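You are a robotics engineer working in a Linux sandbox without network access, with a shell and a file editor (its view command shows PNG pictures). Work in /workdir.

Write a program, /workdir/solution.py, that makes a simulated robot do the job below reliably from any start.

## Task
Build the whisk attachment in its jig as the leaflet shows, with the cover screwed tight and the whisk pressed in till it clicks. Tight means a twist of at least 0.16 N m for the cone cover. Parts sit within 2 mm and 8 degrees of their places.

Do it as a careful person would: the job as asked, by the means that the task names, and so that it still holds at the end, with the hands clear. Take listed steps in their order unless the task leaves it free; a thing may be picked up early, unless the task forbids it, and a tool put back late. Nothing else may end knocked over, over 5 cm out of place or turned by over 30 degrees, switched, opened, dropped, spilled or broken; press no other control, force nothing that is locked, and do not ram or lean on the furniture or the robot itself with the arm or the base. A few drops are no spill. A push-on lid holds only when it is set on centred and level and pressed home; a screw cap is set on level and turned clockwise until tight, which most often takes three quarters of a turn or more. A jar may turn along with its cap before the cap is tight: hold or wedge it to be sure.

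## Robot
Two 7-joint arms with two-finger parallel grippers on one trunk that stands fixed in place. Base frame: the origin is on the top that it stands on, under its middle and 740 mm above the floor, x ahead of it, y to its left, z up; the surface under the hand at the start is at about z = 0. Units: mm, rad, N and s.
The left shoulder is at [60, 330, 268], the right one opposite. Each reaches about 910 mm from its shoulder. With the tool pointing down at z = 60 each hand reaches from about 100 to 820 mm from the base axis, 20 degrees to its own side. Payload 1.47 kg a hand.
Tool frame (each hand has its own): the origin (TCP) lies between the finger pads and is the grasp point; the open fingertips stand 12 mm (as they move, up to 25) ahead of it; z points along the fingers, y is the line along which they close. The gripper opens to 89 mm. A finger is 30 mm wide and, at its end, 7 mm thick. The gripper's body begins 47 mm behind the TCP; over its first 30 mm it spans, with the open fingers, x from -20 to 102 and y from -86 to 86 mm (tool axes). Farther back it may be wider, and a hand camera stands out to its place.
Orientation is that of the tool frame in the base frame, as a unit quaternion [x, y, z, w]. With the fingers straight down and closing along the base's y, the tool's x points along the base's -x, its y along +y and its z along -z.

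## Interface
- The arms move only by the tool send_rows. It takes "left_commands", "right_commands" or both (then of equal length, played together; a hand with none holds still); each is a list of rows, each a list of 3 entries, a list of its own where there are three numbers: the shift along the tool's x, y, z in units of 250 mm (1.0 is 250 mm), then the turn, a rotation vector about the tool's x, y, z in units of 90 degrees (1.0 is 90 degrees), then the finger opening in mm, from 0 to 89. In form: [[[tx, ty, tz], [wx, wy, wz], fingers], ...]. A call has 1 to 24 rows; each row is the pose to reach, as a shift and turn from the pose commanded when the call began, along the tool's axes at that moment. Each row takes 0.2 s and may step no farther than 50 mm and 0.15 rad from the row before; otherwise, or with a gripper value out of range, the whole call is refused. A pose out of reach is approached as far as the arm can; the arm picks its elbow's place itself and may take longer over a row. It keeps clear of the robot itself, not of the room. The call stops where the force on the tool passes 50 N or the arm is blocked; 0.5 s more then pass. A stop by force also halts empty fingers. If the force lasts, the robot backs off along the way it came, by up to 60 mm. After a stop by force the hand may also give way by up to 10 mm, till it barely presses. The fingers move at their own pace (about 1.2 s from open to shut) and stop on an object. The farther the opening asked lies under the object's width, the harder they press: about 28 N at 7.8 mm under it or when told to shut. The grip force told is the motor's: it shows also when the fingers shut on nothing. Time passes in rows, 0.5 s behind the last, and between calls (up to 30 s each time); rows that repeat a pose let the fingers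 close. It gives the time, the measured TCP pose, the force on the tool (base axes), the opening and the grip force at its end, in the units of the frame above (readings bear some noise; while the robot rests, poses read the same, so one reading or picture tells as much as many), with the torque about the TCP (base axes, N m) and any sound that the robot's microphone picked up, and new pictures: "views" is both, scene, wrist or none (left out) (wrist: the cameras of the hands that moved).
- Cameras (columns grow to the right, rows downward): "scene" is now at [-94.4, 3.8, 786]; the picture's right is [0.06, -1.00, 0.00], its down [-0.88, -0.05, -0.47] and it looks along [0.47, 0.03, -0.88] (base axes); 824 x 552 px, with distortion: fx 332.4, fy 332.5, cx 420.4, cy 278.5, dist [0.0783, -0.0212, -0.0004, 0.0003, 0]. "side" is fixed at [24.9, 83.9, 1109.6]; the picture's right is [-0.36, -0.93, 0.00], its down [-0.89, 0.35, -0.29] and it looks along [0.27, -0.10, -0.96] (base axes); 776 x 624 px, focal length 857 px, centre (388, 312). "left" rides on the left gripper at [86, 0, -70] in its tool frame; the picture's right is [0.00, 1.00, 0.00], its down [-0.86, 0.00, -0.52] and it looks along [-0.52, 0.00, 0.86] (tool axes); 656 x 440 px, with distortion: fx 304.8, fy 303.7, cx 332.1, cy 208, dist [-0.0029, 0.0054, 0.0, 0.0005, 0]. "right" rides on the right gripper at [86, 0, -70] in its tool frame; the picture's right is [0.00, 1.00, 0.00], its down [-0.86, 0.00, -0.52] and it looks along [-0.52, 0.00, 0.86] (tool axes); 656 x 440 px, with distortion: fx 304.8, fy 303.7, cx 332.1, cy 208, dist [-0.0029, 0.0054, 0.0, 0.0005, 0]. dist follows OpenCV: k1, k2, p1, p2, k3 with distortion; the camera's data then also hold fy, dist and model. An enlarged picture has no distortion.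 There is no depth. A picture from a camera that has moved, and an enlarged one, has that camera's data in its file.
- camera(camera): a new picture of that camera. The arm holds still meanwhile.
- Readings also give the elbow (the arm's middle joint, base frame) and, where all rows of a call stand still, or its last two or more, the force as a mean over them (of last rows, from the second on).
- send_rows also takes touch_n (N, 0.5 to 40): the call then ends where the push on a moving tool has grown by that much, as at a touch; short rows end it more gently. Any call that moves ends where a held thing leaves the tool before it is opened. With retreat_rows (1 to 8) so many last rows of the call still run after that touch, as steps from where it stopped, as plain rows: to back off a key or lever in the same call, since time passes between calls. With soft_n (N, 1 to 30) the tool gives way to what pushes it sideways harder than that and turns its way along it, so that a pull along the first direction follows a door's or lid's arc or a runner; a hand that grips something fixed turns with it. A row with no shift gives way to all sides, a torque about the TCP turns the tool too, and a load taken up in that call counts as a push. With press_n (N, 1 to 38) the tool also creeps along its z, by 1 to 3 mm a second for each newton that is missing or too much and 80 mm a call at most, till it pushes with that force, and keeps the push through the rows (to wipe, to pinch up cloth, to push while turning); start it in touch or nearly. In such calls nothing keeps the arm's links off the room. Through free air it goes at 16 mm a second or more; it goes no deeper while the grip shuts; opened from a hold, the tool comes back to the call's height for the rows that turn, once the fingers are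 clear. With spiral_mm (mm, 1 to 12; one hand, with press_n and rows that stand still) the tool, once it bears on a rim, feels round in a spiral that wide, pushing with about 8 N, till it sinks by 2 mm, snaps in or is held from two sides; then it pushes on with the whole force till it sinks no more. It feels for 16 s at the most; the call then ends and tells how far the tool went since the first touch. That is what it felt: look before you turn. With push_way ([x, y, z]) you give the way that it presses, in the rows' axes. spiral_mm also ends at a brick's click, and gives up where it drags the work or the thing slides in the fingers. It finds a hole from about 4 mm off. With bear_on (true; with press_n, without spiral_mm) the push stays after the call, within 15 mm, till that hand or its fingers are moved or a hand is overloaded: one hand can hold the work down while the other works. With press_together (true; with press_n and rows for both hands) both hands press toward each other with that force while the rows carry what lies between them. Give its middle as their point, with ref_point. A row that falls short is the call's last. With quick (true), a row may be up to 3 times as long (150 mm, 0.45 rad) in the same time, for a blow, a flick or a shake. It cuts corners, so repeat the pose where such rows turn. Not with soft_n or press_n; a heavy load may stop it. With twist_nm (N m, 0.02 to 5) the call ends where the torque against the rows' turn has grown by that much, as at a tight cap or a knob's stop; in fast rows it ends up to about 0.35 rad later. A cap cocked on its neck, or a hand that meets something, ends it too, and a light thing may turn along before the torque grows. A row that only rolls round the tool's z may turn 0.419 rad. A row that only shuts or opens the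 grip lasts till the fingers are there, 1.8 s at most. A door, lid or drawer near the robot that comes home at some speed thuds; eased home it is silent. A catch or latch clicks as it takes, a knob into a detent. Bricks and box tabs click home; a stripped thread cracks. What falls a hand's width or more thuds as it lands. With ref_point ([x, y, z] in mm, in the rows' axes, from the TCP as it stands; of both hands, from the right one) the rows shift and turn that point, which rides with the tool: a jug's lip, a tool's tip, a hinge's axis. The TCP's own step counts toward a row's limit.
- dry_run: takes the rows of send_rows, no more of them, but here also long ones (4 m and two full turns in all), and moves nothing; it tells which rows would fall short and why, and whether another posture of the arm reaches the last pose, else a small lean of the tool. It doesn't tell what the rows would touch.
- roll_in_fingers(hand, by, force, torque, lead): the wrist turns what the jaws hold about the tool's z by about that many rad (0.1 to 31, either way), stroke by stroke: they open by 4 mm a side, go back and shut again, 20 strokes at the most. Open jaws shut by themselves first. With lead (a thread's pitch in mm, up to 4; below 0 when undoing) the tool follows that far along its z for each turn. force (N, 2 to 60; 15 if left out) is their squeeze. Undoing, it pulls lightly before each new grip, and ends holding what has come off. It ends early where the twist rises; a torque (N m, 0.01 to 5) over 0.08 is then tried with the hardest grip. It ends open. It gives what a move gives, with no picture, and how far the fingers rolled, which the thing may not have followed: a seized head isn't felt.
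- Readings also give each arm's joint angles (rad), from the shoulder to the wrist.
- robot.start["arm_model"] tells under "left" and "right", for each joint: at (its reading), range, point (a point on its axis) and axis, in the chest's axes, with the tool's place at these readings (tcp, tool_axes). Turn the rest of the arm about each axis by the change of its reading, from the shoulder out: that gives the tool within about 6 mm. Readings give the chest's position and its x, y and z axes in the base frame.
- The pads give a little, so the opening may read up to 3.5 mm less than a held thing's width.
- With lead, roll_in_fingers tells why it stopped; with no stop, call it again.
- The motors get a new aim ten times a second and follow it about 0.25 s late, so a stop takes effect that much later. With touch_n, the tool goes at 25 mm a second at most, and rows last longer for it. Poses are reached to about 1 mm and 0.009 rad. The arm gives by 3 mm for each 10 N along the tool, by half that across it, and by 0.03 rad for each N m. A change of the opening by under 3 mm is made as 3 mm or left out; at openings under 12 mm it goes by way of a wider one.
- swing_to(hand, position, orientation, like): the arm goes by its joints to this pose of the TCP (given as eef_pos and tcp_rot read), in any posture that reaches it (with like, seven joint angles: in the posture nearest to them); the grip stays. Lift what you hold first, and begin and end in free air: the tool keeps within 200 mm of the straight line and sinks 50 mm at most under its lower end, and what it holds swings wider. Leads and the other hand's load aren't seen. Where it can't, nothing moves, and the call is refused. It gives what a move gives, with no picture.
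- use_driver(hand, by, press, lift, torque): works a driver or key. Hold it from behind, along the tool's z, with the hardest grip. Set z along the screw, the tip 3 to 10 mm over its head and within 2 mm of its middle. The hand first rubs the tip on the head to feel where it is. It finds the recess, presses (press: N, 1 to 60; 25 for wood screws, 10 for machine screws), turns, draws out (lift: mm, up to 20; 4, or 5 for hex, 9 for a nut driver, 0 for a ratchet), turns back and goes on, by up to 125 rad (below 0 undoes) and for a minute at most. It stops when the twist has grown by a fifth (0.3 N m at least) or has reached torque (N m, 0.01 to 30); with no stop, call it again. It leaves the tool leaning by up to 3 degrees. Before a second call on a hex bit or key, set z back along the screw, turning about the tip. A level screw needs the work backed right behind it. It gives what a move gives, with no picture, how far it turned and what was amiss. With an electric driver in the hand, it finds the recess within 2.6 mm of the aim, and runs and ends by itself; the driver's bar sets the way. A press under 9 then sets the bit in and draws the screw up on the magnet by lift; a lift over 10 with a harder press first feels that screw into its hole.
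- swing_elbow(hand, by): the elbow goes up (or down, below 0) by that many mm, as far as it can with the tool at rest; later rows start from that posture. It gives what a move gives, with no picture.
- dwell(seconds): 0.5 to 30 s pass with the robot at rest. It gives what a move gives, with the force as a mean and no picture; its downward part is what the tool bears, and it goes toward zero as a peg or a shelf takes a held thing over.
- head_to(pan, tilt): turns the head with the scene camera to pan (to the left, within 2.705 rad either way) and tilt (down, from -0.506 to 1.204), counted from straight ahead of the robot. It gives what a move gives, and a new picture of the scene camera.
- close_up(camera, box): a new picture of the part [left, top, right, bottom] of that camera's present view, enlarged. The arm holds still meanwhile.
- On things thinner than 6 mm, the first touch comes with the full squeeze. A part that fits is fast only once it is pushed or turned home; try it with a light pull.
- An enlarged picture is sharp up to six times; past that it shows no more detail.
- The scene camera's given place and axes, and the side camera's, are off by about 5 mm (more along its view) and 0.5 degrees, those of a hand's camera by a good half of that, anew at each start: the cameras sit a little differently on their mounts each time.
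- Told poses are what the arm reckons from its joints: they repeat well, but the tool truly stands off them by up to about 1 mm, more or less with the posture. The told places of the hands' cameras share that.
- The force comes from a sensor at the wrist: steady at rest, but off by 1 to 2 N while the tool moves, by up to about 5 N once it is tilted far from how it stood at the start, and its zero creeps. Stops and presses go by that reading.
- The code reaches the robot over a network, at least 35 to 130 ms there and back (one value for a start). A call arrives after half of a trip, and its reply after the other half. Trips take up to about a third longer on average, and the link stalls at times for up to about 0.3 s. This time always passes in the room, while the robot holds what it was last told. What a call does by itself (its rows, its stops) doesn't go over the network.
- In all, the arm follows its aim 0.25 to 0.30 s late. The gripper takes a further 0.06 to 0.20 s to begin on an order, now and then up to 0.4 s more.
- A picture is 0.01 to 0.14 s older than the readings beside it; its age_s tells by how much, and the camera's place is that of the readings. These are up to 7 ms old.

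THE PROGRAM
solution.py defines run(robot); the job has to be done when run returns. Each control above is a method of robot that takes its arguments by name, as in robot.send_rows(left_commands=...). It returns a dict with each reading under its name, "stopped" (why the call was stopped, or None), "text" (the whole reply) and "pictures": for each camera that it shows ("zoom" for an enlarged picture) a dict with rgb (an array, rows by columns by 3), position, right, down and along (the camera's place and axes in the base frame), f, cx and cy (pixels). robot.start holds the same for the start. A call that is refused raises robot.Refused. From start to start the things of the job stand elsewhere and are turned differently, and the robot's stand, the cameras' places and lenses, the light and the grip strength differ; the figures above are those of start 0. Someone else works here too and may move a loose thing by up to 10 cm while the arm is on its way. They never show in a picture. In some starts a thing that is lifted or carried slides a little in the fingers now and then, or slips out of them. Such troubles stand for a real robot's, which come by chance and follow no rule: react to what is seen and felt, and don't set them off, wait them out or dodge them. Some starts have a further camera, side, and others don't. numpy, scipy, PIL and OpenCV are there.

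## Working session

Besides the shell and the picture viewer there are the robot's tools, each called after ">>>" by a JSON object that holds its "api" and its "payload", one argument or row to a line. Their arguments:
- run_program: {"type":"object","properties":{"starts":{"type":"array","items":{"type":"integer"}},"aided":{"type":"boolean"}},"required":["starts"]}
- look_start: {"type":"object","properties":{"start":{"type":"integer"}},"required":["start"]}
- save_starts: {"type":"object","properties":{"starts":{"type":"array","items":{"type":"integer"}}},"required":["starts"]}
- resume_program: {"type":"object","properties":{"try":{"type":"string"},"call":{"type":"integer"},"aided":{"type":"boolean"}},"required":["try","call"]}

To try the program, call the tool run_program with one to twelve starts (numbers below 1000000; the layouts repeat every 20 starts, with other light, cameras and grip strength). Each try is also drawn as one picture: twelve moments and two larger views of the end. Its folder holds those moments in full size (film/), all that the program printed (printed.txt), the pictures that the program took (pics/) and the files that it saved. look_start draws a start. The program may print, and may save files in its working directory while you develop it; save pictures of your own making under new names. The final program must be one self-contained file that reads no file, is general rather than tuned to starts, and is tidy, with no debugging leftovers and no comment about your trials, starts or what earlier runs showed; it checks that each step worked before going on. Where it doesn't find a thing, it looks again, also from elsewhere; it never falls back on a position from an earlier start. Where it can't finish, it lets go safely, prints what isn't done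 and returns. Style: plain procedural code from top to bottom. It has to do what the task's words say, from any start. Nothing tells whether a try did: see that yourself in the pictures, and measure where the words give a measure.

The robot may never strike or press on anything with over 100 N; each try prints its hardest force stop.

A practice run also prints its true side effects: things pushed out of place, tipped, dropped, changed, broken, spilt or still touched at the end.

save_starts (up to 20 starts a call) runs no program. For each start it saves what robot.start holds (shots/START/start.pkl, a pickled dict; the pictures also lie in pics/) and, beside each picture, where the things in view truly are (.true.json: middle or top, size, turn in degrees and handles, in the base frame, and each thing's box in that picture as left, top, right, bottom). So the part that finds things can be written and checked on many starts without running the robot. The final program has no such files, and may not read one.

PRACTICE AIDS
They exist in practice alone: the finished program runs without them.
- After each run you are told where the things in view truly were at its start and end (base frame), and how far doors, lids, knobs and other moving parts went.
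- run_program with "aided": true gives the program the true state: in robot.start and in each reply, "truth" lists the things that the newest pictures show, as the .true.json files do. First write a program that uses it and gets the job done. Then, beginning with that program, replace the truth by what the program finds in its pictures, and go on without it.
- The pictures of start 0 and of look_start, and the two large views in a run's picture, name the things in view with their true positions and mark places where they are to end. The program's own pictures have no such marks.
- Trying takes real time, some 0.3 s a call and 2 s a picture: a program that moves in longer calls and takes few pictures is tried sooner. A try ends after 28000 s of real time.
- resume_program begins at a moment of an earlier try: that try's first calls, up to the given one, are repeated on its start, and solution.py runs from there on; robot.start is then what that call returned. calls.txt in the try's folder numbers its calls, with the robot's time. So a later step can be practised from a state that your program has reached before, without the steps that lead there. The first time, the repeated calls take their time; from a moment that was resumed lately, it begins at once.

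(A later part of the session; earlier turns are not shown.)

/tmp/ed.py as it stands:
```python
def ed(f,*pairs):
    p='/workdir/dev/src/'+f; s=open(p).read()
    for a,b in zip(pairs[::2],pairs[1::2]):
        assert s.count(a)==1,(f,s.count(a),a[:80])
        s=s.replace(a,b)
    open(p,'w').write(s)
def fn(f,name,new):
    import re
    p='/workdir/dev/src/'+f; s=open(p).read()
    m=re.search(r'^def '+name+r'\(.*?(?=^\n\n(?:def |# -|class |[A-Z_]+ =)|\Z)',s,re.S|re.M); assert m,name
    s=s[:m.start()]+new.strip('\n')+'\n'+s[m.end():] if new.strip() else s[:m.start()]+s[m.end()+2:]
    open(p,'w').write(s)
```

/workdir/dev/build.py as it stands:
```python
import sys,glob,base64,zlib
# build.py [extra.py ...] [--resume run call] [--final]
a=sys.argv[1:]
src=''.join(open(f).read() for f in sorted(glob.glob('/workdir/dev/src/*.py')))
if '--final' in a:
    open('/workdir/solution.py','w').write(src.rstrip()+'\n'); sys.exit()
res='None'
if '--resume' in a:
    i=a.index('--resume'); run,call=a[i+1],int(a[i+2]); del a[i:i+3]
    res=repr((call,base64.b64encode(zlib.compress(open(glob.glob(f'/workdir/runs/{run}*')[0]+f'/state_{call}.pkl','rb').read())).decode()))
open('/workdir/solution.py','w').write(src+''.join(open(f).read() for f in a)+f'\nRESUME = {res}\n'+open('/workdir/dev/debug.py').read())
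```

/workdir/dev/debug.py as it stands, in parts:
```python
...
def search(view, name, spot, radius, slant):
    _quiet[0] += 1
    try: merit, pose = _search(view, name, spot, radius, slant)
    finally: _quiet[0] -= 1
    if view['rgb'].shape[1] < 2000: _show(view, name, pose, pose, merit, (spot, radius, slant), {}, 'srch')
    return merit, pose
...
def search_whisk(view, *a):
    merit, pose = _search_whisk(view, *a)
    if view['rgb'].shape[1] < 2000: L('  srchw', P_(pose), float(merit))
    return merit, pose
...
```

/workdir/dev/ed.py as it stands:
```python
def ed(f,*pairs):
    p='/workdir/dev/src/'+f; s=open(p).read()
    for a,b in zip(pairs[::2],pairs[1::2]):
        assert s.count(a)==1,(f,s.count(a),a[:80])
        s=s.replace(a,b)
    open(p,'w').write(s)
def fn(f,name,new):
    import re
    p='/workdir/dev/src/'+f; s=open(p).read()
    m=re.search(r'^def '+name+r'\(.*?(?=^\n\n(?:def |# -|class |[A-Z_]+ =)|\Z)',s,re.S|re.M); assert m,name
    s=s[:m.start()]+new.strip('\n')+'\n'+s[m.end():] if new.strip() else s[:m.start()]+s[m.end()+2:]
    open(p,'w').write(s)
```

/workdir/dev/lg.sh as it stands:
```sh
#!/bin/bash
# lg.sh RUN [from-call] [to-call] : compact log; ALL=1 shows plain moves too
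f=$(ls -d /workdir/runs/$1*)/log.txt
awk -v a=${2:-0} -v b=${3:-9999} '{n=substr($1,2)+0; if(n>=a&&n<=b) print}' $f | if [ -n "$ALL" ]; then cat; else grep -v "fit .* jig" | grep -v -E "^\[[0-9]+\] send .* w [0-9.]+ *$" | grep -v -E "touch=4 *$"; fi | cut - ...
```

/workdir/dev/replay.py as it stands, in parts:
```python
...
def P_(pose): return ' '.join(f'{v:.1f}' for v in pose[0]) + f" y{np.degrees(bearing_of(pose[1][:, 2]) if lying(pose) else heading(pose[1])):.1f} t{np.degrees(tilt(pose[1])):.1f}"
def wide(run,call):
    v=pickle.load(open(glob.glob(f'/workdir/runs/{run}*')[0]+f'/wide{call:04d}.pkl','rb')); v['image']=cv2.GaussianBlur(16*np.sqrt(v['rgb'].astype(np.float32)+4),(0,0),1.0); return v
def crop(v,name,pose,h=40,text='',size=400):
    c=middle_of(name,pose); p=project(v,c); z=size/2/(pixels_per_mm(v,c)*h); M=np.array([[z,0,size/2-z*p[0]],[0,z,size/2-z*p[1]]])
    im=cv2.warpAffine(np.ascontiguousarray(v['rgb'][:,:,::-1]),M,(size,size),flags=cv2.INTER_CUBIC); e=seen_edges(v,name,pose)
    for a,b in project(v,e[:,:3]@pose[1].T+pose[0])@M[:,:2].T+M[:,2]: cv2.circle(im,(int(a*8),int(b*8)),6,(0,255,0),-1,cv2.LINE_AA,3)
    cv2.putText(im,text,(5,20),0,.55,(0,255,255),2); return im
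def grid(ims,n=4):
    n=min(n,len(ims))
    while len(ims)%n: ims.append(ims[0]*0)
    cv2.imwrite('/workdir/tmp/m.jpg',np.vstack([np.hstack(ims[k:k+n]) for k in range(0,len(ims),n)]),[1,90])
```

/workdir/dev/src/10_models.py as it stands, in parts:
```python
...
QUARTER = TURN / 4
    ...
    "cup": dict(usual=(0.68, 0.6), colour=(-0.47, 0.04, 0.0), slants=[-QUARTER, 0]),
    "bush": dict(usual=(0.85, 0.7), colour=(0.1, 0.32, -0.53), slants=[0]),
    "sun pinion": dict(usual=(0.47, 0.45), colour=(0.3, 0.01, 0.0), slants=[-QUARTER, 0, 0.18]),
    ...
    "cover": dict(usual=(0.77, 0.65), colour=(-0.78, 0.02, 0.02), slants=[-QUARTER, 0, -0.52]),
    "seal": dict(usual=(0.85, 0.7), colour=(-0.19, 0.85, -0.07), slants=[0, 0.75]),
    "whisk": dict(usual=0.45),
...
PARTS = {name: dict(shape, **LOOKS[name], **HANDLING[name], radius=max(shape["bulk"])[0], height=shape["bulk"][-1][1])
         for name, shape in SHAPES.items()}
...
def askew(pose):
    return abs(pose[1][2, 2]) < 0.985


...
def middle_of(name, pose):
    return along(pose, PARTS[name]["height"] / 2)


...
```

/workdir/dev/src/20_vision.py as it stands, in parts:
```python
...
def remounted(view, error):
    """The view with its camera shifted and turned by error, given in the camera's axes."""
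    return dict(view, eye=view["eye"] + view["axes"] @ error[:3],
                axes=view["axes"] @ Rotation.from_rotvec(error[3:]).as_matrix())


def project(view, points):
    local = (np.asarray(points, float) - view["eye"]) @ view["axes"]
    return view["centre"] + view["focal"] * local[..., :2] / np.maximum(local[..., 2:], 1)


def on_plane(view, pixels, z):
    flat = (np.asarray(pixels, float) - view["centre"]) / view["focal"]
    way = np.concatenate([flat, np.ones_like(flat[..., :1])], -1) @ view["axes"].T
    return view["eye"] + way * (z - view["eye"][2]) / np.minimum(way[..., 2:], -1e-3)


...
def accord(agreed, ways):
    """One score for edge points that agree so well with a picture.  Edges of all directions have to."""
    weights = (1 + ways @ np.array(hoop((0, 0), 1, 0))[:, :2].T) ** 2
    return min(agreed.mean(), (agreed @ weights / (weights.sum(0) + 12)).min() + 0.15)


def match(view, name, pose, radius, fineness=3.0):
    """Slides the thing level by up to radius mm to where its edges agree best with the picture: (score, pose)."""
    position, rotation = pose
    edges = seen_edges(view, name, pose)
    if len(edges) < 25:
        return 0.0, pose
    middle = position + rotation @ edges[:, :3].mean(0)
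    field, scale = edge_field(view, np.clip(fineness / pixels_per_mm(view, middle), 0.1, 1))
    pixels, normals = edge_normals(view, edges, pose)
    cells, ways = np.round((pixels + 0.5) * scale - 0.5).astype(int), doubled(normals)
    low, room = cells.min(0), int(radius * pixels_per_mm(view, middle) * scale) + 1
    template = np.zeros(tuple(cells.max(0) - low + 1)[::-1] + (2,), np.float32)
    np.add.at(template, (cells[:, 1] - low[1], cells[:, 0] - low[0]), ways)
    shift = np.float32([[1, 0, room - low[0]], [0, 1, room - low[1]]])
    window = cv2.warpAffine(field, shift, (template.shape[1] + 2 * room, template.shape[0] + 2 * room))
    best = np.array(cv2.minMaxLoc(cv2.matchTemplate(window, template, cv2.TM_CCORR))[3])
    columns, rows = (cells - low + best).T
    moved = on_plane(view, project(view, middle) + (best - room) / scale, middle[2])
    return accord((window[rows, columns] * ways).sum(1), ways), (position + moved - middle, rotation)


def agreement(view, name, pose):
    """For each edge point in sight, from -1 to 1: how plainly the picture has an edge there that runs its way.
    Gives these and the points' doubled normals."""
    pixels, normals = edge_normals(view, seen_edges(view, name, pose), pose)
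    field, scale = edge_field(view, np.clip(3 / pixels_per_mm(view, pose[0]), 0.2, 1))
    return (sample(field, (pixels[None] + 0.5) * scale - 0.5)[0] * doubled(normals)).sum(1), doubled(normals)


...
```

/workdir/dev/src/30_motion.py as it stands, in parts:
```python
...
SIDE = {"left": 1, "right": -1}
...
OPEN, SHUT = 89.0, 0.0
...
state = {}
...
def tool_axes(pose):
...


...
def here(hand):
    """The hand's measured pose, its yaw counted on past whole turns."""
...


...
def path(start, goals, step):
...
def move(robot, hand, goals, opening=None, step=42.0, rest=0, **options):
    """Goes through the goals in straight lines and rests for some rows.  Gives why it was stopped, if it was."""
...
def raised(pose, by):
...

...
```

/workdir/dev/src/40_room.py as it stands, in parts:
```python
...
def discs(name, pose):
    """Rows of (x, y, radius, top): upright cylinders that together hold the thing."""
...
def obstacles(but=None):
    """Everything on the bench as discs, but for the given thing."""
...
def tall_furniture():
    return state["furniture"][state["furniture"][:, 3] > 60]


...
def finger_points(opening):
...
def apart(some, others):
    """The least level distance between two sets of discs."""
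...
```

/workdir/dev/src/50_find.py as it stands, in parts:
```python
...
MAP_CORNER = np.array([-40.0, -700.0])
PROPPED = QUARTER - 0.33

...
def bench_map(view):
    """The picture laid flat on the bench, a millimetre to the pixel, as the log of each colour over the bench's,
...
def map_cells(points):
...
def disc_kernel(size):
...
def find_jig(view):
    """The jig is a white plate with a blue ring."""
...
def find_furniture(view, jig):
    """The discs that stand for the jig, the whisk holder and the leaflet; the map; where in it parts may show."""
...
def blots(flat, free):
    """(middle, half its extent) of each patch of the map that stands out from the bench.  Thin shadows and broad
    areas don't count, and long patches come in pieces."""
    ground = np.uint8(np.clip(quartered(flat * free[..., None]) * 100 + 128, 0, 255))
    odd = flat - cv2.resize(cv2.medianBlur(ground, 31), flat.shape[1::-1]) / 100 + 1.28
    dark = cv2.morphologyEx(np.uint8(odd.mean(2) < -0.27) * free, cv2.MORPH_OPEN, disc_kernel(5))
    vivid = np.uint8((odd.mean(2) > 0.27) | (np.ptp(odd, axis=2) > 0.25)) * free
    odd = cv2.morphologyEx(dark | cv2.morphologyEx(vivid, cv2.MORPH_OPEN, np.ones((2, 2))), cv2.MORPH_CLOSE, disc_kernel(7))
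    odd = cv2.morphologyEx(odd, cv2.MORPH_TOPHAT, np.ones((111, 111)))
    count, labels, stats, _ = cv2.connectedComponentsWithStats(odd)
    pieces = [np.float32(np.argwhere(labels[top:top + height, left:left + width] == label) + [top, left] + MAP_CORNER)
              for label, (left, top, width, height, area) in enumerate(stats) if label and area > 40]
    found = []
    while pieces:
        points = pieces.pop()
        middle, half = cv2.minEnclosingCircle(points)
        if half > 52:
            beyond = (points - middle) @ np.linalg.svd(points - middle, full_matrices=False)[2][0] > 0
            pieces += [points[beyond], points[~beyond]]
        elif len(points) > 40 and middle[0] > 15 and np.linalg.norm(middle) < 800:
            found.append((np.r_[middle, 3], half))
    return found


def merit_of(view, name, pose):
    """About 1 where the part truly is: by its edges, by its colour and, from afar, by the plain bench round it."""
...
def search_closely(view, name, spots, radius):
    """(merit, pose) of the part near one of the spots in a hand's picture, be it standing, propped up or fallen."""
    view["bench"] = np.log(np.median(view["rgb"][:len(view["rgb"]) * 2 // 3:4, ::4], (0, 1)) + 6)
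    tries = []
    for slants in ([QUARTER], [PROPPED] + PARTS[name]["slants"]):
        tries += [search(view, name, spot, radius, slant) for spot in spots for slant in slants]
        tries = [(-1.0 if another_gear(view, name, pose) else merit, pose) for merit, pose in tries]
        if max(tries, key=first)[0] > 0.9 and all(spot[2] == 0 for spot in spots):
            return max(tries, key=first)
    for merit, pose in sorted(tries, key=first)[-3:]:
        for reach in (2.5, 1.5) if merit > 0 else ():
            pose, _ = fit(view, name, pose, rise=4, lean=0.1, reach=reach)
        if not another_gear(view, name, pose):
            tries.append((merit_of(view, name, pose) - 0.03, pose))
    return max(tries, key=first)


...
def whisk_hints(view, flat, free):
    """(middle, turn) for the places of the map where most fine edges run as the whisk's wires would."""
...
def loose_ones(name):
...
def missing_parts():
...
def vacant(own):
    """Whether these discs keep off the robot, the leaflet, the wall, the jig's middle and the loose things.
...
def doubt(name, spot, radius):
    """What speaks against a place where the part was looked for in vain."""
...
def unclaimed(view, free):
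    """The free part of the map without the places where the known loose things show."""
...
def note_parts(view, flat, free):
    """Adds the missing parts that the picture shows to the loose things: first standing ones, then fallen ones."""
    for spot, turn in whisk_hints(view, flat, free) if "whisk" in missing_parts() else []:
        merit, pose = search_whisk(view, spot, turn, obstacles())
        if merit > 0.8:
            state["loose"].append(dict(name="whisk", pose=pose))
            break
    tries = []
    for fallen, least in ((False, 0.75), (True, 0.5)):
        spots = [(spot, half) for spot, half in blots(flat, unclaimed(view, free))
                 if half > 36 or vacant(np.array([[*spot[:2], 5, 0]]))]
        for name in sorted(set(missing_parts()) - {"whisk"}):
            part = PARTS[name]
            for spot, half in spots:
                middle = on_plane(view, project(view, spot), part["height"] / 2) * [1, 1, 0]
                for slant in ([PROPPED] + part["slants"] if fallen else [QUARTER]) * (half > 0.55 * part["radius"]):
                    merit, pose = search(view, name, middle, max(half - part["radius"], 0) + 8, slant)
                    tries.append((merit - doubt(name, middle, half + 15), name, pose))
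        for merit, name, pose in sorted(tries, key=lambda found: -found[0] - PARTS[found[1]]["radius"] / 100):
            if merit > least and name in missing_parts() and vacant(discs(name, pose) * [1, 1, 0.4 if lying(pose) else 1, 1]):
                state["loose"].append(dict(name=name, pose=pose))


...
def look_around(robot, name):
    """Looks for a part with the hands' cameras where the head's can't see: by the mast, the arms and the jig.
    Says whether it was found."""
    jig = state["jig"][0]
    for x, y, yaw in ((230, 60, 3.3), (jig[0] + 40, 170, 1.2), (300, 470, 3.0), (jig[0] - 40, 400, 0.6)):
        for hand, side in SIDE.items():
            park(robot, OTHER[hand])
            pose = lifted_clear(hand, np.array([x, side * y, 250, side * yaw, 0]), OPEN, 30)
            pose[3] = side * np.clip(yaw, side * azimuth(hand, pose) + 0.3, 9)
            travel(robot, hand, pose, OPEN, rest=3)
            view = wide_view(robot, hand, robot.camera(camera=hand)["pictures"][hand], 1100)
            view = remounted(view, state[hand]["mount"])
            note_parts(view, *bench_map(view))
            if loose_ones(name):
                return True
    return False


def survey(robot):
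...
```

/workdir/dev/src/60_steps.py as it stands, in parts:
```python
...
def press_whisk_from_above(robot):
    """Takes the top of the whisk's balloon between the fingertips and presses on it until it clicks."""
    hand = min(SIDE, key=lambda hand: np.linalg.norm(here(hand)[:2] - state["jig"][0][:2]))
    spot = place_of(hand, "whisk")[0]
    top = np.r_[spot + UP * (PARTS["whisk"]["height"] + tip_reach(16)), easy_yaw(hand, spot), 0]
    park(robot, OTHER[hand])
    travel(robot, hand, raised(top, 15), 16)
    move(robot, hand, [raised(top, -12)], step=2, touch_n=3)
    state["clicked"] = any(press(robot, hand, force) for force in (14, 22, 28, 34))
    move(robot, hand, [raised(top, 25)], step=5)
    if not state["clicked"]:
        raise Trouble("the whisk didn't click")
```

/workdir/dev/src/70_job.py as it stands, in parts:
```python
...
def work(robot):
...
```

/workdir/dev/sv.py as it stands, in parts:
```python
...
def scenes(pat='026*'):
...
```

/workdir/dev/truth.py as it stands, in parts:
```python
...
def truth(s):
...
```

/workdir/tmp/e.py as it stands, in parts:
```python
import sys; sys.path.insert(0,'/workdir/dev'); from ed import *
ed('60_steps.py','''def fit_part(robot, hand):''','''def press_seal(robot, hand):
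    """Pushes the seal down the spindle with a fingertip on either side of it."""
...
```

```bash
cd /workdir; export OMP_NUM_THREADS=1; pkill -f t_scene; cat tmp/t_scene.txt; cat > dev/t_whisk.py <<'E'
import sys; sys.path.insert(0,'/workdir/dev'); from sv import *
for S,v in (list(scenes('026*'))+list(scenes('029*')))[int(sys.argv[1])::2]:
    T=[t for t in truth(S%20) if t['name'] in NAMES and NAMES[t['name']]=='whisk'][0]
    state.clear(); state.update({'fitted':[],'loose':[],'looked in vain':[]}); state['jig']=find_jig(v); state['furniture'],flat,free=find_furniture(v,state['jig'])
    out=[]
    for spot,turn in whisk_hints(v,flat,free):
        m,p=search_whisk(v,spot,turn,obstacles())
        out.append(f"{m:.2f}{'*' if np.linalg.norm(middle_of('whisk',p)[:2]-T['centre'][:2])<24 else ''}({agreement(v,'whisk',p)[0].mean()/0.45:.2f})")
    print(S,*out,flush=True)
E
python dev/t_whisk.py 0 > tmp/a.txt & python dev/t_whisk.py 1; wait; cat tmp/a.txt
```

```text
23 18 s bad [] miss ['whisk'] furn 769
24 18 s bad [] miss ['whisk'] furn 769
24 0.64*(1.04) 0.55(0.55) 0.67(0.66) 0.64(0.63) 0.63(0.63) 0.53(0.54) 0.39(0.56) 0.44(0.45)
28 0.65(0.64) 0.93*(0.97) 0.75(0.73) 0.72(0.72) 0.64(0.67) 0.45(0.54) 0.20(0.52) 0.74(0.80)
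32 0.63*(0.95) 0.67(0.74) 0.01(0.56) 0.56*(0.56) 0.08(0.62) 0.52(0.52) 0.58(0.58) 0.01(0.69)
36 0.51*(0.64) 0.67(0.65) 0.37*(0.52) 0.51(0.51) 0.50(0.57) 0.46(0.47) 0.42(0.43) 0.32(0.30)
22 0.58*(1.10) 0.70(0.70) 0.63(0.63) 0.59(0.58) 0.52(0.52) 0.17*(0.68) 0.75(0.74) 0.45(0.45)
30 0.63*(1.06) 0.39*(0.79) 0.66*(0.77) 0.64(0.63) 0.50(0.50) 0.50(0.53) 0.61(0.60) 0.47(0.45)
34 0.54*(1.03) 0.36*(0.73) 0.52(0.78) 0.53(0.51) 0.56(0.55) 0.50(0.50) 0.63(0.64) -0.14(0.63)
38 0.58*(0.80) 0.58(0.57) 0.56(0.56) 0.47(0.47) 0.46(0.45) 0.22(0.43) 0.54(0.55) 0.48*(0.48)
40 0.83*(0.95) 0.27(0.53) 0.01(0.55) 0.54(0.54) -0.06(0.52) 0.51(0.50) 0.62(0.61) 0.30(0.44)
57 0.73*(1.20) 0.10(0.57) 0.20(0.44) 0.00(0.60) 0.05(0.50) 0.01(0.45) 0.02(0.47) 0.13(0.62)
23 0.67*(0.92) 0.39*(0.57) 0.48(0.47) 0.56(0.56) 0.55(0.54) 0.65(0.64) 0.45(0.48) 0.31(0.39)
27 0.96*(1.06) 0.53(0.62) 0.45(0.52) 0.31*(0.80) 0.62(0.64) 0.64(0.67) 0.60(0.59) 0.52(0.57)
29 0.86*(1.21) 0.49(0.49) 0.57*(0.60) 0.49(0.48) 0.34(0.37) 0.12(0.30) 0.10(0.48) 0.10(0.37)
33 0.78*(0.95) 0.37*(0.62) 0.60(0.58) 0.62(0.62) 0.49(0.48) 0.57(0.55) 0.48(0.48) 0.04(0.52)
21 0.57*(0.99) 0.34(0.48) 0.20(0.45) 0.13(0.50) 0.57(0.56) 0.78(0.65) 0.61*(0.61) 0.60(0.59)
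26 0.69*(1.13) 0.69(0.68) 0.57(0.56) 0.77(0.76) 0.55*(0.71) 0.05(0.60) 0.20(0.55) 0.03(0.61)
31 0.48*(0.86) 0.59(0.58) 0.53(0.52) 0.45(0.45) 0.43*(0.53) 0.27(0.52) 0.17(0.45) 0.60(0.57)
35 1.06*(1.34) 0.05(0.53) 0.20(0.52) 0.06(0.50) 0.07(0.55) 0.22(0.38) 0.25(0.37) 0.01(0.46)
39 0.54*(0.86) 0.58(0.59) 0.54(0.54) 0.35(0.48) 0.48(0.48) 0.45(0.43) 0.38*(0.62) 0.55(0.54)
45 0.74*(1.02) 0.56*(0.66) 0.31(0.31) 0.27(0.55) 0.31(0.62) 0.62(0.61) 0.52(0.51) 0.58(0.56)
```

```bash
cd /workdir; export OMP_NUM_THREADS=1; python - <<'E'
import sys; sys.path.insert(0,'dev')
from ed import *
ed('20_vision.py','''    return accord((window[rows, columns] * ways).sum(1), ways), (position + moved - middle, rotation)''',
'''    agreed = (window[rows, columns] * ways).sum(1)
    return agreed.mean() if name == "whisk" else accord(agreed, ways), (position + moved - middle, rotation)''')
ed('50_find.py','''        elif len(points) > 40 and middle[0] > 15 and np.linalg.norm(middle) < 800:''',
'''        elif len(points) > 40 and middle[0] > 15 and abs(middle[1]) < 660 and np.linalg.norm(middle) < 800:''',
'''            view = remounted(view, state[hand]["mount"])
            note_parts(view, *bench_map(view))
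''','''            view = remounted(view, state[hand]["mount"])
            flat, free = bench_map(view)
            for finger in np.split(finger_points(OPEN)[finger_points(OPEN)[:, 1].argsort()], 2):
                outline = on_plane(view, project(view, here(hand)[:3] + finger @ tool_axes(here(hand)).T), 3)
                cv2.fillConvexPoly(free, cv2.convexHull(map_cells(outline)), 0)
            note_parts(view, flat, cv2.erode(free, disc_kernel(9)))
''')
ed('40_room.py','state["furniture"][:, 3] > 60]','state["furniture"][:, 3] > 30]')
E
python dev/t_whisk.py 0 > tmp/a.txt & python dev/t_whisk.py 1; wait; cat tmp/a.txt; (python dev/t_scene.py > tmp/t_scene.txt 2>&1 &)
```

```text
24 1.13*(1.13) 0.58(0.58) 0.67(0.67) 0.64(0.63) 0.63(0.63) 0.65(0.64) 0.69*(0.69) 0.51(0.51)
28 0.68(0.67) 1.24*(1.21) 0.75(0.73) 0.72(0.72) 0.70(0.69) 0.58(0.57) 0.80(0.76) 0.80(0.79)
32 1.23*(1.23) 0.77(0.77) 0.77(0.77) 0.70*(0.69) 0.77(0.76) 0.66(0.65) 0.60(0.60) 0.75(0.74)
36 1.16*(1.15) 0.67(0.65) 0.62*(0.61) 0.56(0.56) 0.59(0.57) 0.47(0.46) 0.42(0.43) 0.54(0.52)
22 1.25*(1.23) 0.71(0.70) 0.65(0.65) 0.64(0.63) 0.57(0.56) 0.70*(0.69) 0.75(0.74) 0.45(0.45)
30 1.32*(1.31) 0.89*(0.88) 0.80*(0.79) 0.66(0.65) 0.58(0.58) 0.77(0.76) 0.67(0.66) 0.67(0.66)
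34 1.23*(1.21) 0.85*(0.83) 0.96(0.95) 0.84(0.83) 0.56(0.55) 0.47(0.47) 0.63(0.64) 0.67(0.67)
38 0.97*(0.96) 0.58(0.57) 0.57(0.56) 0.49(0.48) 0.46(0.45) 0.44(0.43) 0.76(0.74) 0.50*(0.49)
40 1.29*(1.27) 0.65(0.65) 0.64(0.64) 0.53(0.53) 0.64(0.64) 0.51(0.50) 0.64(0.63) 0.60(0.60)
57 1.26*(1.26) 0.67(0.66) 0.64(0.63) 0.67(0.66) 0.69(0.69) 0.63(0.62) 0.64(0.63) 0.66(0.66)
23 1.20*(1.16) 0.74*(0.72) 0.48(0.47) 0.56(0.55) 0.61(0.60) 0.65(0.64) 0.43(0.42) 0.53(0.53)
27 1.42*(1.41) 0.70(0.69) 0.62(0.61) 0.82*(0.81) 0.67(0.67) 0.68(0.67) 0.68(0.66) 0.67(0.66)
29 1.27*(1.25) 0.59(0.58) 0.62*(0.61) 0.49(0.48) 0.38(0.37) 0.37(0.36) 0.67(0.66) 0.39(0.39)
33 1.23*(1.21) 0.73(0.72) 0.64(0.64) 0.62(0.61) 0.52(0.51) 0.61(0.60) 0.48(0.48) 0.56(0.56)
21 1.06*(1.04) 0.77(0.76) 0.64(0.58) 0.71(0.72) 0.57(0.56) 0.60(0.61) 0.62*(0.61) 0.60(0.59)
26 1.34*(1.35) 0.69(0.68) 0.68(0.67) 0.78(0.76) 0.72*(0.71) 0.69(0.69) 0.73(0.72) 0.69(0.68)
31 1.20*(1.19) 0.59(0.58) 0.55(0.55) 0.45(0.45) 0.68*(0.65) 0.60(0.59) 0.57(0.56) 0.65(0.62)
35 1.37*(1.34) 0.65(0.64) 0.66(0.65) 0.65(0.65) 0.65(0.65) 0.63(0.62) 0.61(0.61) 0.64(0.63)
39 1.24*(1.22) 0.63(0.63) 0.54(0.54) 0.64(0.62) 0.48(0.48) 0.65(0.64) 0.68*(0.66) 0.67(0.67)
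45 1.26*(1.27) 0.73*(0.71) 0.50(0.50) 0.65(0.65) 0.67(0.66) 0.67(0.66) 0.52(0.51) 0.64(0.63)
```

```bash
cd /workdir; export OMP_NUM_THREADS=1; python - <<'E'
import sys; sys.path.insert(0,'dev')
from ed import *
ed('50_find.py','''    for spot, turn in whisk_hints(view, flat, free) if "whisk" in missing_parts() else []:
        merit, pose = search_whisk(view, spot, turn, obstacles())
        if merit > 0.8:
            state["loose"].append(dict(name="whisk", pose=pose))
            break
''','''    if "whisk" in missing_parts():
        merit, pose = max((search_whisk(view, spot, turn, obstacles())
                           for spot, turn in whisk_hints(view, flat, free)), key=first)
        if merit > 0.85:
            state["loose"].append(dict(name="whisk", pose=pose))
''')
E
cat > dev/x14.py <<'E'

def resumed(robot):
    global press
    state.setdefault("last had", {}); state.setdefault("untouched", False)
    for h in SIDE: state[h]["out of reach"] = []
    real = press
    def press(robot, hand, force):
        if state[hand]["held"]: return False if force > 14 else real(robot, hand, 10)
        return real(robot, hand, force)
    work(robot)
E
python dev/build.py dev/x14.py --resume 032_start128 261; sleep 240; cat tmp/t_scene.txt
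```

```text
23 17 s bad [] miss [] furn 769
24 17 s bad [] miss [] furn 769
27 15 s bad [] miss [] furn 769
28 19 s bad [('carrier', [252.0, 403.0, -0.0], 0)] miss [] furn 769
29 19 s bad [] miss [] furn 769
32 23 s bad [] miss [] furn 769
33 16 s bad [] miss [] furn 769
36 18 s bad [] miss [] furn 769
21 16 s bad [] miss [] furn 769
22 17 s bad [] miss [] furn 769
26 25 s bad [] miss [] furn 769
30 16 s bad [] miss [] furn 769
31 18 s bad [] miss [] furn 769
```

>>> {"api": "resume_program", "payload": {
  "try": "032_start128",
  "call": 261
}}

```text
start 128: the program ran to its end; ended at 585 s after 62 calls; force stops 0; side effects: none; picture: runs/046_start128/film.png
truly, at the start (base frame, mm): gearbox cup middle [119.0, 112.0, 12.0], turned 118.0 degrees; wide bush middle [255.0, 61.0, 4.0], turned 73.0 degrees; sun pinion middle [468.0, 93.0, 15.0], turned -116.0 degrees; planet carrier middle [252.0, 401.0, 11.0], turned 81.0 degrees; planet gear middle [365.0, -53.0, 5.0], turned 168.0 degrees; planet gear middle [425.0, -59.0, 5.0], turned 98.0 degrees; planet gear middle [235.0, -5.0, 5.0], turned 91.0 degrees; ring gear middle [219.0, 231.0, 9.0], turned 88.0 degrees; output spindle middle [359.0, -157.0, 20.0], turned 48.0 degrees; spacer middle [448.0, -256.0, 4.0], turned -22.0 degrees; spindle bearing middle [302.0, -108.0, 4.0], turned 28.0 degrees; cone cover middle [448.0, 335.0, 26.0], turned 33.0 degrees; splash seal middle [237.0, 168.0, 4.0], turned 34.0 degrees; balloon whisk middle [490.0, -271.0, 16.0], turned 71.0 degrees; whisk holder middle [450.0, -150.0, 8.0], turned -90.0 degrees; leaflet middle [625.0, 123.0, 133.0], turned -90.0 degrees
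truly, at the end (base frame, mm): gearbox cup middle [380.0, 50.0, 20.0], turned -89.0 degrees; output spindle middle [381.0, 49.0, 67.0], turned 71.0 degrees; spindle bearing middle [380.0, 50.0, 67.0], turned 30.0 degrees; cone cover middle [380.0, 50.0, 50.0], turned 41.0 degrees; splash seal middle [380.0, 49.0, 80.0], turned 40.0 degrees; balloon whisk middle [381.0, 49.0, 154.0], turned -46.0 degrees
Done: the cover is tight and the whisk has clicked in.
```

```bash
cd /workdir; ALL=1 W=260 dev/lg.sh 046_start128 261 400 | sed 's/ q .* g / g /' | awk '!/ (srch|fit) [0-9]/ || $NF>0.6' | cut -c1-200; cat tmp/t_scene.txt | tail -7
```

```text
[261] >> take seal
[262] dry every row is in reach
[263] send l 454.3 234.5 168.6 56.7 y29.5 l0.1 F 0.2 0.2 0.1 T 0.0 g 0.1 w 34.8  
[264]   srch 1 seal 238.0 168.3 0.2 y-0.0 t0.0 s 1.04
[265] send l 455.4 237.9 168.1 37.6 y29.1 l0.1 F 0.1 0.2 0.1 T -0.01 g 0.1 w 34.8  
[266] send l 456.6 237.4 168.2 27.3 y29.5 l-0.3 F 0.0 0.1 0.0 T 0.0 g 0.0 w 34.8 touch=4 
[267] send l 458.2 237.5 168.1 27.6 y29.5 l-0.3 F 0.1 0.0 1.1 T -0.01 g 1.2 w 19.2  
[267] >> line_up left 0
[268] send l 461.3 411.4 70.6 126.4 y33.9 l0.1 F -0.1 0.0 0.0 T -0.01 g 1.5 w 19.2  
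[269]   fit 2 seal 411.3 70.2 98.9 y4.4 t1.0 s 0.72
[270]   fit 3 spindle 381.3 49.5 47.3 y5.2 t0.0 s 0.93
[270]   fit 4 spindle 381.3 49.4 47.4 y85.1 t0.0 s 0.94
[271] send l 464.5 380.9 49.3 119.8 y33.9 l0.1 F 0.1 0.3 -0.2 T -0.01 g 0.9 w 19.2  
[272] send l 465.9 382.0 49.6 110.2 y33.9 l0.3 F -0.5 0.0 0.9 T -0.01 g 1.0 w 19.2 touch=7 
[273] send l 467.1 382.1 49.5 110.1 y34.0 l0.0 F 0.1 0.4 0.1 T -0.01 g 0.2 w 23.2  
[274] send l 468.0 381.3 50.1 117.4 y33.9 l-0.2 F -0.1 0.2 0.0 T 0.0 g 0.1 w 23.2  
[275] send l 469.1 381.3 50.1 117.4 y33.9 l-0.2 F 0.2 0.0 -0.2 T -0.01 g 0.2 w 28.0  
[276] send l 470.7 413.9 70.3 128.3 y34.0 l0.2 F 0.0 0.1 0.0 T -0.01 g 0.1 w 28.0  
[277]   srch 8 seal 382.8 51.5 78.5 y-72.8 t14.3 s 0.63
[277]   srch 10 seal 383.6 51.3 82.7 y-140.5 t41.3 s 0.62
[277]   fit 15 seal 381.4 50.5 81.5 y-73.2 t11.4 s 0.96
[277]   fit 16 seal 381.3 50.5 81.5 y-73.2 t11.5 s 0.96
[278] send l 477.1 380.7 86.7 128.2 y91.2 l0.3 F 0.0 -0.3 -0.2 T -0.01 g 0.0 w 28.0  
[279] >> stroke_seal left
[280] send l 479.2 377.4 56.4 123.2 y91.5 l-0.2 F -0.1 0.2 0.0 T -0.01 g 21.8 w 0.0  
[281] send l 481.4 375.9 57.8 113.5 y91.5 l-0.2 F -0.2 0.3 -0.1 T 0.0 g 21.8 w 0.0 touch=10 
[282] send l 482.2 375.5 57.5 121.4 y91.5 l-0.2 F 0.0 0.4 0.1 T -0.02 g 21.2 w 0.0  
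[283] send l 483.8 375.5 57.4 121.3 y91.0 l-0.2 F 0.0 0.4 0.0 T -0.02 g 0.0 w 30.0  
[284] send l 485.4 381.2 86.8 128.5 y91.3 l0.4 F 0.0 0.3 -0.1 T -0.01 g 0.1 w 30.0  
[285]   fit 19 seal 381.2 49.4 76.3 y4.4 t0.1 s 0.95
[285] MARK 13 fitted
[285] >> take whisk
[286] send l 489.5 330.6 460.3 321.1 y74.5 l-0.0 F 0.3 0.3 -0.3 T -0.01 g 0.0 w 30.0  
[287] send r 495.2 432.9 -389.3 179.7 y154.0 l-0.1 F 0.0 0.1 0.2 T 0.01 g 0.1 w 56.8  
[288] send r 499.0 483.2 -321.2 93.4 y72.8 l-0.1 F 0.2 0.5 -0.1 T 0.0 g 0.0 w 56.8  
[289]   srchw 514.8 -198.8 5.5 y-112.5 t82.6 1.13
[289]   fit 20 whisk 514.3 -199.0 5.6 y-112.4 t82.6 s 0.65
[290] send r 500.4 466.3 -313.7 71.3 y67.6 l-0.1 F 0.1 0.3 -0.1 T 0.01 g 0.1 w 56.8  
[291] send r 502.7 466.6 -315.0 32.8 y67.6 l-0.1 F 0.1 0.4 0.2 T 0.01 g 0.1 w 56.8 touch=4 
[292] send r 504.8 467.1 -315.1 32.9 y67.6 l0.1 F 0.2 0.2 0.1 T 0.01 g 27.5 w 43.2  
[292] >> put_down right
[293] send r 505.9 466.4 -315.2 43.8 y67.6 l0.1 F 0.3 0.2 -0.1 T 0.01 g 27.5 w 43.2  
[294] send r 511.2 425.6 -254.0 59.8 y151.0 l0.5 F 0.2 0.1 -0.2 T 0.01 g 27.3 w 43.2  
[295] send r 516.2 374.3 -204.0 51.9 y-121.1 l0.1 F 0.1 0.1 -0.4 T 0.01 g 27.4 w 43.2  
[296] send r 520.0 341.8 -182.1 51.3 y-70.1 l-0.4 F 0.0 0.2 -0.4 T 0.01 g 27.6 w 43.2  
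[297] send r 522.6 341.4 -182.2 32.8 y-69.5 l0.1 F 0.5 0.0 0.5 T 0.01 g 27.8 w 43.2 touch=3 stopped in row 10 (right hand): TOUCH
[298] send r 523.8 341.4 -182.2 32.7 y-69.5 l0.1 F 0.4 0.0 -0.1 T 0.01 g 0.2 w 47.6  
[299] send r 524.6 341.3 -182.5 40.5 y-69.5 l0.1 F 0.3 0.2 0.3 T 0.01 g 0.1 w 47.6  
[300] send r 525.6 341.3 -182.5 40.4 y-69.5 l0.1 F -0.2 0.2 0.2 T 0.01 g 0.1 w 52.8  
[300] MARK 13 fitted
[300] >> take whisk
[301] send r 528.1 374.4 -272.0 96.9 y-69.6 l-0.2 F 0.3 0.2 0.0 T 0.02 g 0.0 w 27.6  
[302]   srchw 386.3 -300.5 5.5 y110.5 t82.6 1.18
[303] send r 529.9 375.9 -272.3 66.5 y-70.2 l-0.1 F 0.1 0.2 0.1 T 0.01 g 0.1 w 27.6  
[304] send r 532.1 375.3 -272.3 26.8 y-70.0 l-0.1 F 0.2 0.4 0.2 T 0.01 g 0.1 w 27.6 touch=4 
[305] send r 533.7 375.2 -272.3 26.8 y-70.0 l-0.1 F 0.0 -0.1 0.1 T 0.03 g 27.8 w 14.0  
[305] >> insert_whisk right
[306] dry every row is in reach
[307] send r 537.8 357.6 -32.2 131.7 y-64.8 l82.7 F 1.9 -0.6 -0.7 T 0.2 g 27.8 w 14.0  
[308] send r 539.0 357.3 -29.9 130.5 y-65.3 l82.7 F 1.9 -0.4 -0.3 T 0.22 g 28.0 w 14.0  
[309]   fit 22 whisk 349.9 -13.8 97.5 y136.0 t0.2 s 0.62
[310]   fit 23 spindle 381.3 48.6 46.9 y125.1 t0.0 s 0.95
[310]   fit 24 spindle 381.3 48.4 47.0 y141.1 t0.0 s 0.93
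[311] send r 542.5 389.5 32.3 124.3 y-65.4 l82.7 F 1.7 -0.6 -0.5 T 0.18 g 27.7 w 14.0  
[312] send r 544.0 388.9 32.7 119.0 y-65.3 l82.7 F 1.7 -0.1 0.0 T 0.19 g 27.7 w 14.0 touch=3 stopped in row 5 (right hand): TOUCH
[313] send r 562.0 389.2 31.3 109.5 y-67.1 l83.2 F 1.3 3.7 7.3 T 0.2 g 27.9 w 14.0 press=8 spira=3 the right tool went since the first touch: [0.7, -1.4, 0.3]
[314] send r 563.2 389.4 31.8 109.7 y-65.4 l82.6 F 1.3 1.3 1.6 T 0.18 g 28.4 w 14.0 touch=3 stopped in row 3 (right hand): TOUCH
[315] send r 565.0 389.3 31.7 109.5 y-64.8 l82.9 F 0.7 4.3 9.7 T 0.1 g 27.3 w 14.0 press=10 
[316] send r 566.5 390.1 29.7 105.4 y-65.4 l81.9 F 2.0 -0.4 -0.2 T 0.24 g 0.1 w 39.2  
[317] send r 568.5 421.0 -37.8 116.4 y-65.5 l81.7 F 1.5 -0.5 -0.1 T 0.18 g 0.2 w 39.2  
[318]   fit 25 whisk 380.9 48.9 77.0 y135.9 t0.3 s 0.84
[318] MARK 14 fitted
[318] >> press_whisk_from_above
[319] send r 573.8 381.0 48.4 274.7 y-25.3 l-0.1 F 0.1 0.5 0.0 T 0.01 g 0.1 w 16.4  
[320] send r 577.0 381.9 48.5 254.2 y-25.3 l0.0 F 0.3 -0.1 0.6 T 0.02 g 0.7 w 16.8 touch=3 stopped in row 13 (right hand): TOUCH
[321] send r 579.3 381.4 50.0 251.7 y-25.3 l0.1 F -0.2 -0.3 12.0 T 0.11 g 15.1 w 18.8 press=14 heard: snap
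[322] send r 580.6 381.5 47.6 263.4 y-25.3 l-0.2 F 0.2 0.1 0.4 T 0.01 g 0.9 w 19.6  stopped in row 4 (right hand): the held thing left the tool; the commanded pose is now the measured one
[322] MARK 14 fitted
[322] >> finish
[323] send r 585.2 329.5 -460.1 319.8 y-74.6 l-0.1 F 0.0 0.1 0.4 T 0.01 g 0.2 w 15.6  
34 83 s bad [('carrier', [88.0, 47.0, 18.0], 90)] miss ['planet'] furn 769
35 14 s bad [] miss [] furn 769
38 18 s bad [] miss [] furn 769
39 17 s bad [] miss [] furn 769
40 15 s bad [] miss [] furn 769
45 16 s bad [] miss [] furn 769
57 18 s bad [] miss ['bearing'] furn 769
```

```bash
cd /workdir; export OMP_NUM_THREADS=1; python - <<'E'
import sys; sys.path.insert(0,'dev')
from ed import *
ed('60_steps.py','''    move(robot, hand, [raised(top, 25)], step=5)
''','''    move(robot, hand, [here(hand)], 36, rest=2)
    move(robot, hand, [raised(top, 25)], step=8)
''')
E
cat > dev/t_wide.py <<'E'
exec(open('/workdir/dev/replay.py').read())
ims=[]
for a in sys.argv[1:]:
    run,c=a.split(':'); w=wide(run,int(c)); state.clear(); state.update(w['state']); old=state['loose']; state.update({'loose':[],'looked in vain':[]})
    state['furniture'],flat,free=find_furniture(w,state['jig']); t=time.time(); note_parts(w,flat,free)
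    odd=[t for t in state['loose'] if t['name']!='whisk' and askew(t['pose'])]
    print(a,round(time.time()-t),[(t['name'],P_(t['pose']),round(merit_of(w,t['name'],t['pose']),2)) for t in odd],'missing',missing_parts(),flush=True)
    ims+=[crop(w,t['name'],t['pose'],45,a) for t in odd]
if ims: grid(ims)
E
python dev/t_wide.py 034_start144:144 034_start150:276 044_start164:85
```

```text
034_start144:144 85 [('carrier', '259.3 78.3 5.9 y167.9 t18.9', np.float64(0.93))] missing ['planet']
034_start150:276 29 [] missing ['spindle']
044_start164:85 97 [('sun pinion', '507.2 -48.7 10.6 y97.2 t95.7', np.float64(0.77))] missing []
```

View /workdir/tmp/m.jpg

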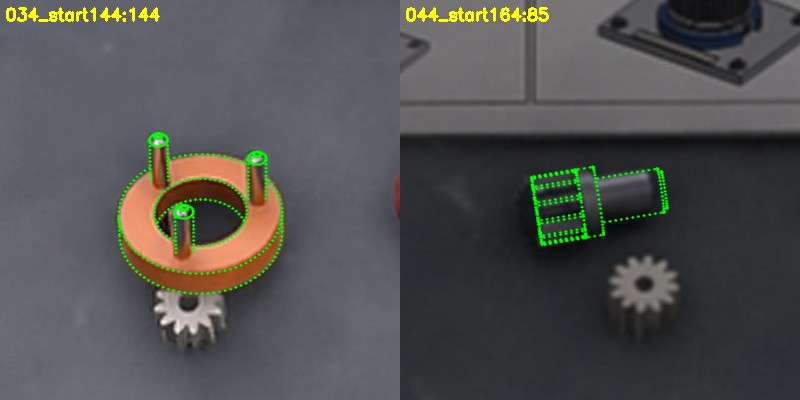

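```bash
cd /workdir; export OMP_NUM_THREADS=1; grep -E "DROPPED|TROUB|NOTED|>> (take|look|surv)" runs/034_start150/log.txt | sed -n '/DROPPED spindle/,$p' | head -8 | cut -c1-200; python - <<'E'
exec(open('dev/replay.py').read())
w=wide('034_start150',276); state.update(w['state'])
c=[t for t in state['loose'] if t['name']=='cover'][0]
flat,free=find_furniture(w,state['jig'])[1:]
print([(np.round(s),round(h)) for s,h in blots(flat,unclaimed(w,free)) if np.linalg.norm(s-c['pose'][0])<100])
grid([crop(w,'cover',c['pose'],70,size=600)])
E
```

```text
[263] DROPPED spindle row 4 of 18 [317.6, 132.8, 111.6] w 0.0 None
[263] TROUBLE the spindle slipped out of the fingers
[263] >> survey
[276] NOTED 6s whisk 322 -92 T83; cover 294 190; bearing 362 -336; spacer 227 107; seal 348 358 MISSING ['spindle']
[280] >> look_closely spindle
[285] >> take whisk
[298] >> take spindle
[298] TROUBLE no hand reaches the spindle
[(array([254., 178.,   3.]), 37)]
```

View /workdir/tmp/m.jpg

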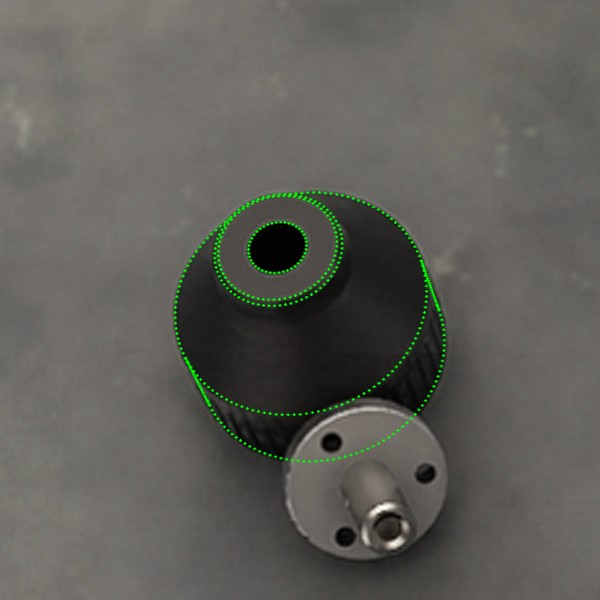

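```bash
cd /workdir; export OMP_NUM_THREADS=1; python - <<'E'
exec(open('dev/replay.py').read())
w=wide('034_start150',276); state.update(w['state'])
flat,free=find_furniture(w,state['jig'])[1:]
spot=np.array([254.,178,3]); middle=on_plane(w,project(w,spot),20)*[1,1,0]
ims=[]
for sl in (PROPPED,0.8,0.6,0.4):
    t=time.time(); m,p=search(w,'spindle',middle,26,sl); print(sl,m,P_(p),time.time()-t, vacant(discs('spindle',p)*[1,1,.4,1]), apart(discs('spindle',p),discs('cover',loose_ones('cover')[0]['pose'])))
    ims.append(crop(w,'spindle',p,40))
grid(ims)
E
```

```text
1.2407963267948965 0.6487418676271103 254.4 174.0 8.6 y-77.3 t28.1 1.2179441452026367 True -5.756176183707403
0.8 0.9566537590315229 254.9 174.1 13.4 y-152.2 t46.5 1.641507863998413 True -6.201104747554275
0.6 0.9566720080096198 254.9 174.0 13.4 y-152.5 t46.5 1.4457533359527588 True -6.182806762984775
0.4 0.5318457221633823 253.8 174.1 15.8 y-139.5 t59.0 1.5183613300323486 True -5.219329689307507
```

View /workdir/tmp/m.jpg

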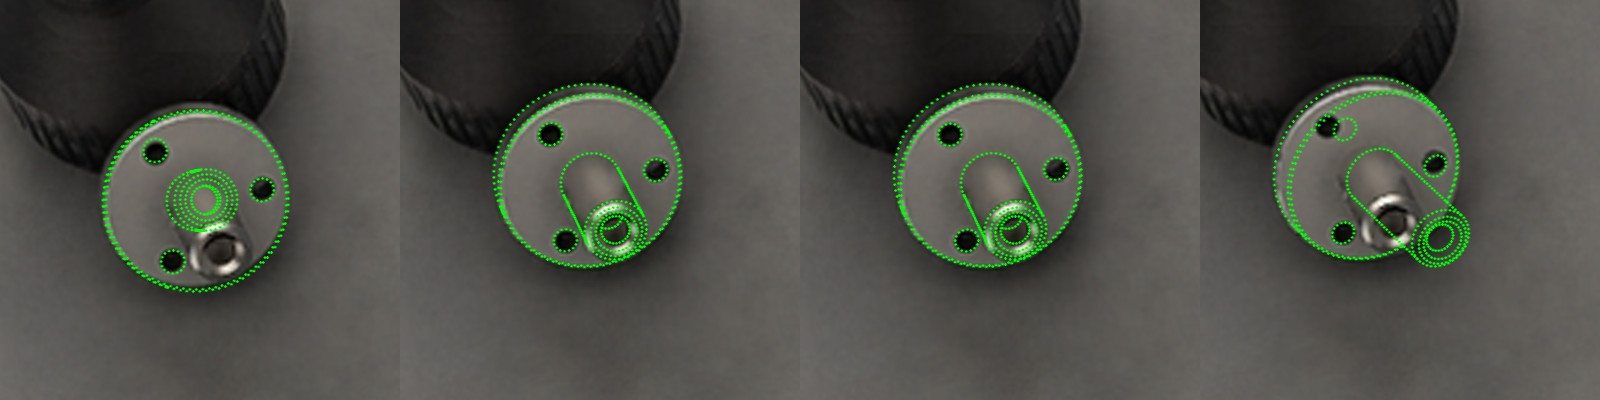

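```bash
cd /workdir; export OMP_NUM_THREADS=1; python - <<'E'
import sys; sys.path.insert(0,'dev')
from ed import *
ed('10_models.py','slants=[0, 0.75])','slants=[0])')
ed('50_find.py','PROPPED = QUARTER - 0.33','PROPPED = [1.24, 0.72]','''[QUARTER], [PROPPED] + PARTS[name]["slants"])''','''[QUARTER], PROPPED + PARTS[name]["slants"])''')
fn('50_find.py','note_parts','''
def has_room(name, pose):
    """Whether the part can be at this pose.  One that doesn't stand may rest on other things."""
    return vacant(discs(name, pose) * [1, 1, 0.4 if askew(pose) else 1, 1])


def sightings(view, name, spots, slants):
    """(merit, name, pose) of the part at these patches of the map, from where it was lost outward."""
    part, lost, found = PARTS[name], state["last had"].get(name, state["jig"][0]), []
    for spot, half in sorted(spots, key=lambda blot: np.linalg.norm((blot[0] - lost)[:2])):
        middle = on_plane(view, project(view, spot), part["height"] / 2) * [1, 1, 0]
        for slant in slants if half > 0.55 * part["radius"] else []:
            merit, pose = search(view, name, middle, max(half - part["radius"], 0) + 8, slant)
            found += [(merit - doubt(name, middle, half + 15), name, pose)] * bool(has_room(name, pose))
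        if missing_parts() == [name] and max(found, key=first, default=[0])[0] > 0.9:
            break
    return found


def note_parts(view, flat, free):
    """Adds the missing parts that the picture shows to the loose things: first standing ones, then fallen ones."""
    if "whisk" in missing_parts():
        merit, pose = max((search_whisk(view, spot, turn, obstacles())
                           for spot, turn in whisk_hints(view, flat, free)), key=first)
        if merit > 0.85:
            state["loose"].append(dict(name="whisk", pose=pose))
    tries = []
    for fallen, least in ((False, 0.75), (True, 0.5)):
        spots = [(spot, half) for spot, half in blots(flat, unclaimed(view, free))
                 if half > 36 or vacant(np.array([[*spot[:2], 5, 0]]))]
        for name in sorted(set(missing_parts()) - {"whisk"}):
            tries += sightings(view, name, spots, PROPPED + PARTS[name]["slants"] if fallen else [QUARTER])
        for merit, name, pose in sorted(tries, key=lambda found: -found[0] - PARTS[found[1]]["radius"] / 100):
            if merit > least and name in missing_parts() and has_room(name, pose):
                state["loose"].append(dict(name=name, pose=pose))
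''')
E
sed -i "s/'looked in vain':\[\]})/'looked in vain':[],'last had':{}})/" dev/t_scene.py
sed -i "s/old=state\['loose'\];/state.setdefault('last had',{});/" dev/t_wide.py
python dev/t_wide.py 034_start144:144 034_start150:276 044_start164:85 & python dev/t_scene.py 34 57 23; wait
```

```text
23 23 s bad [] miss [] furn 769
034_start144:144 139 [('carrier', '259.3 78.2 5.9 y168.4 t19.0', np.float64(0.92))] missing ['planet']
034_start150:276 11 [('spindle', '254.9 174.1 13.6 y-152.7 t47.5', np.float64(0.96))] missing []
34 132 s bad [('carrier', [88.0, 47.0, 18.0], 90)] miss ['planet'] furn 769
57 36 s bad [('bearing', [363.0, -5.0, 8.0], 45)] miss [] furn 769
044_start164:85 135 [('sun pinion', '507.2 -48.7 10.6 y97.2 t95.7', np.float64(0.77))] missing []
```

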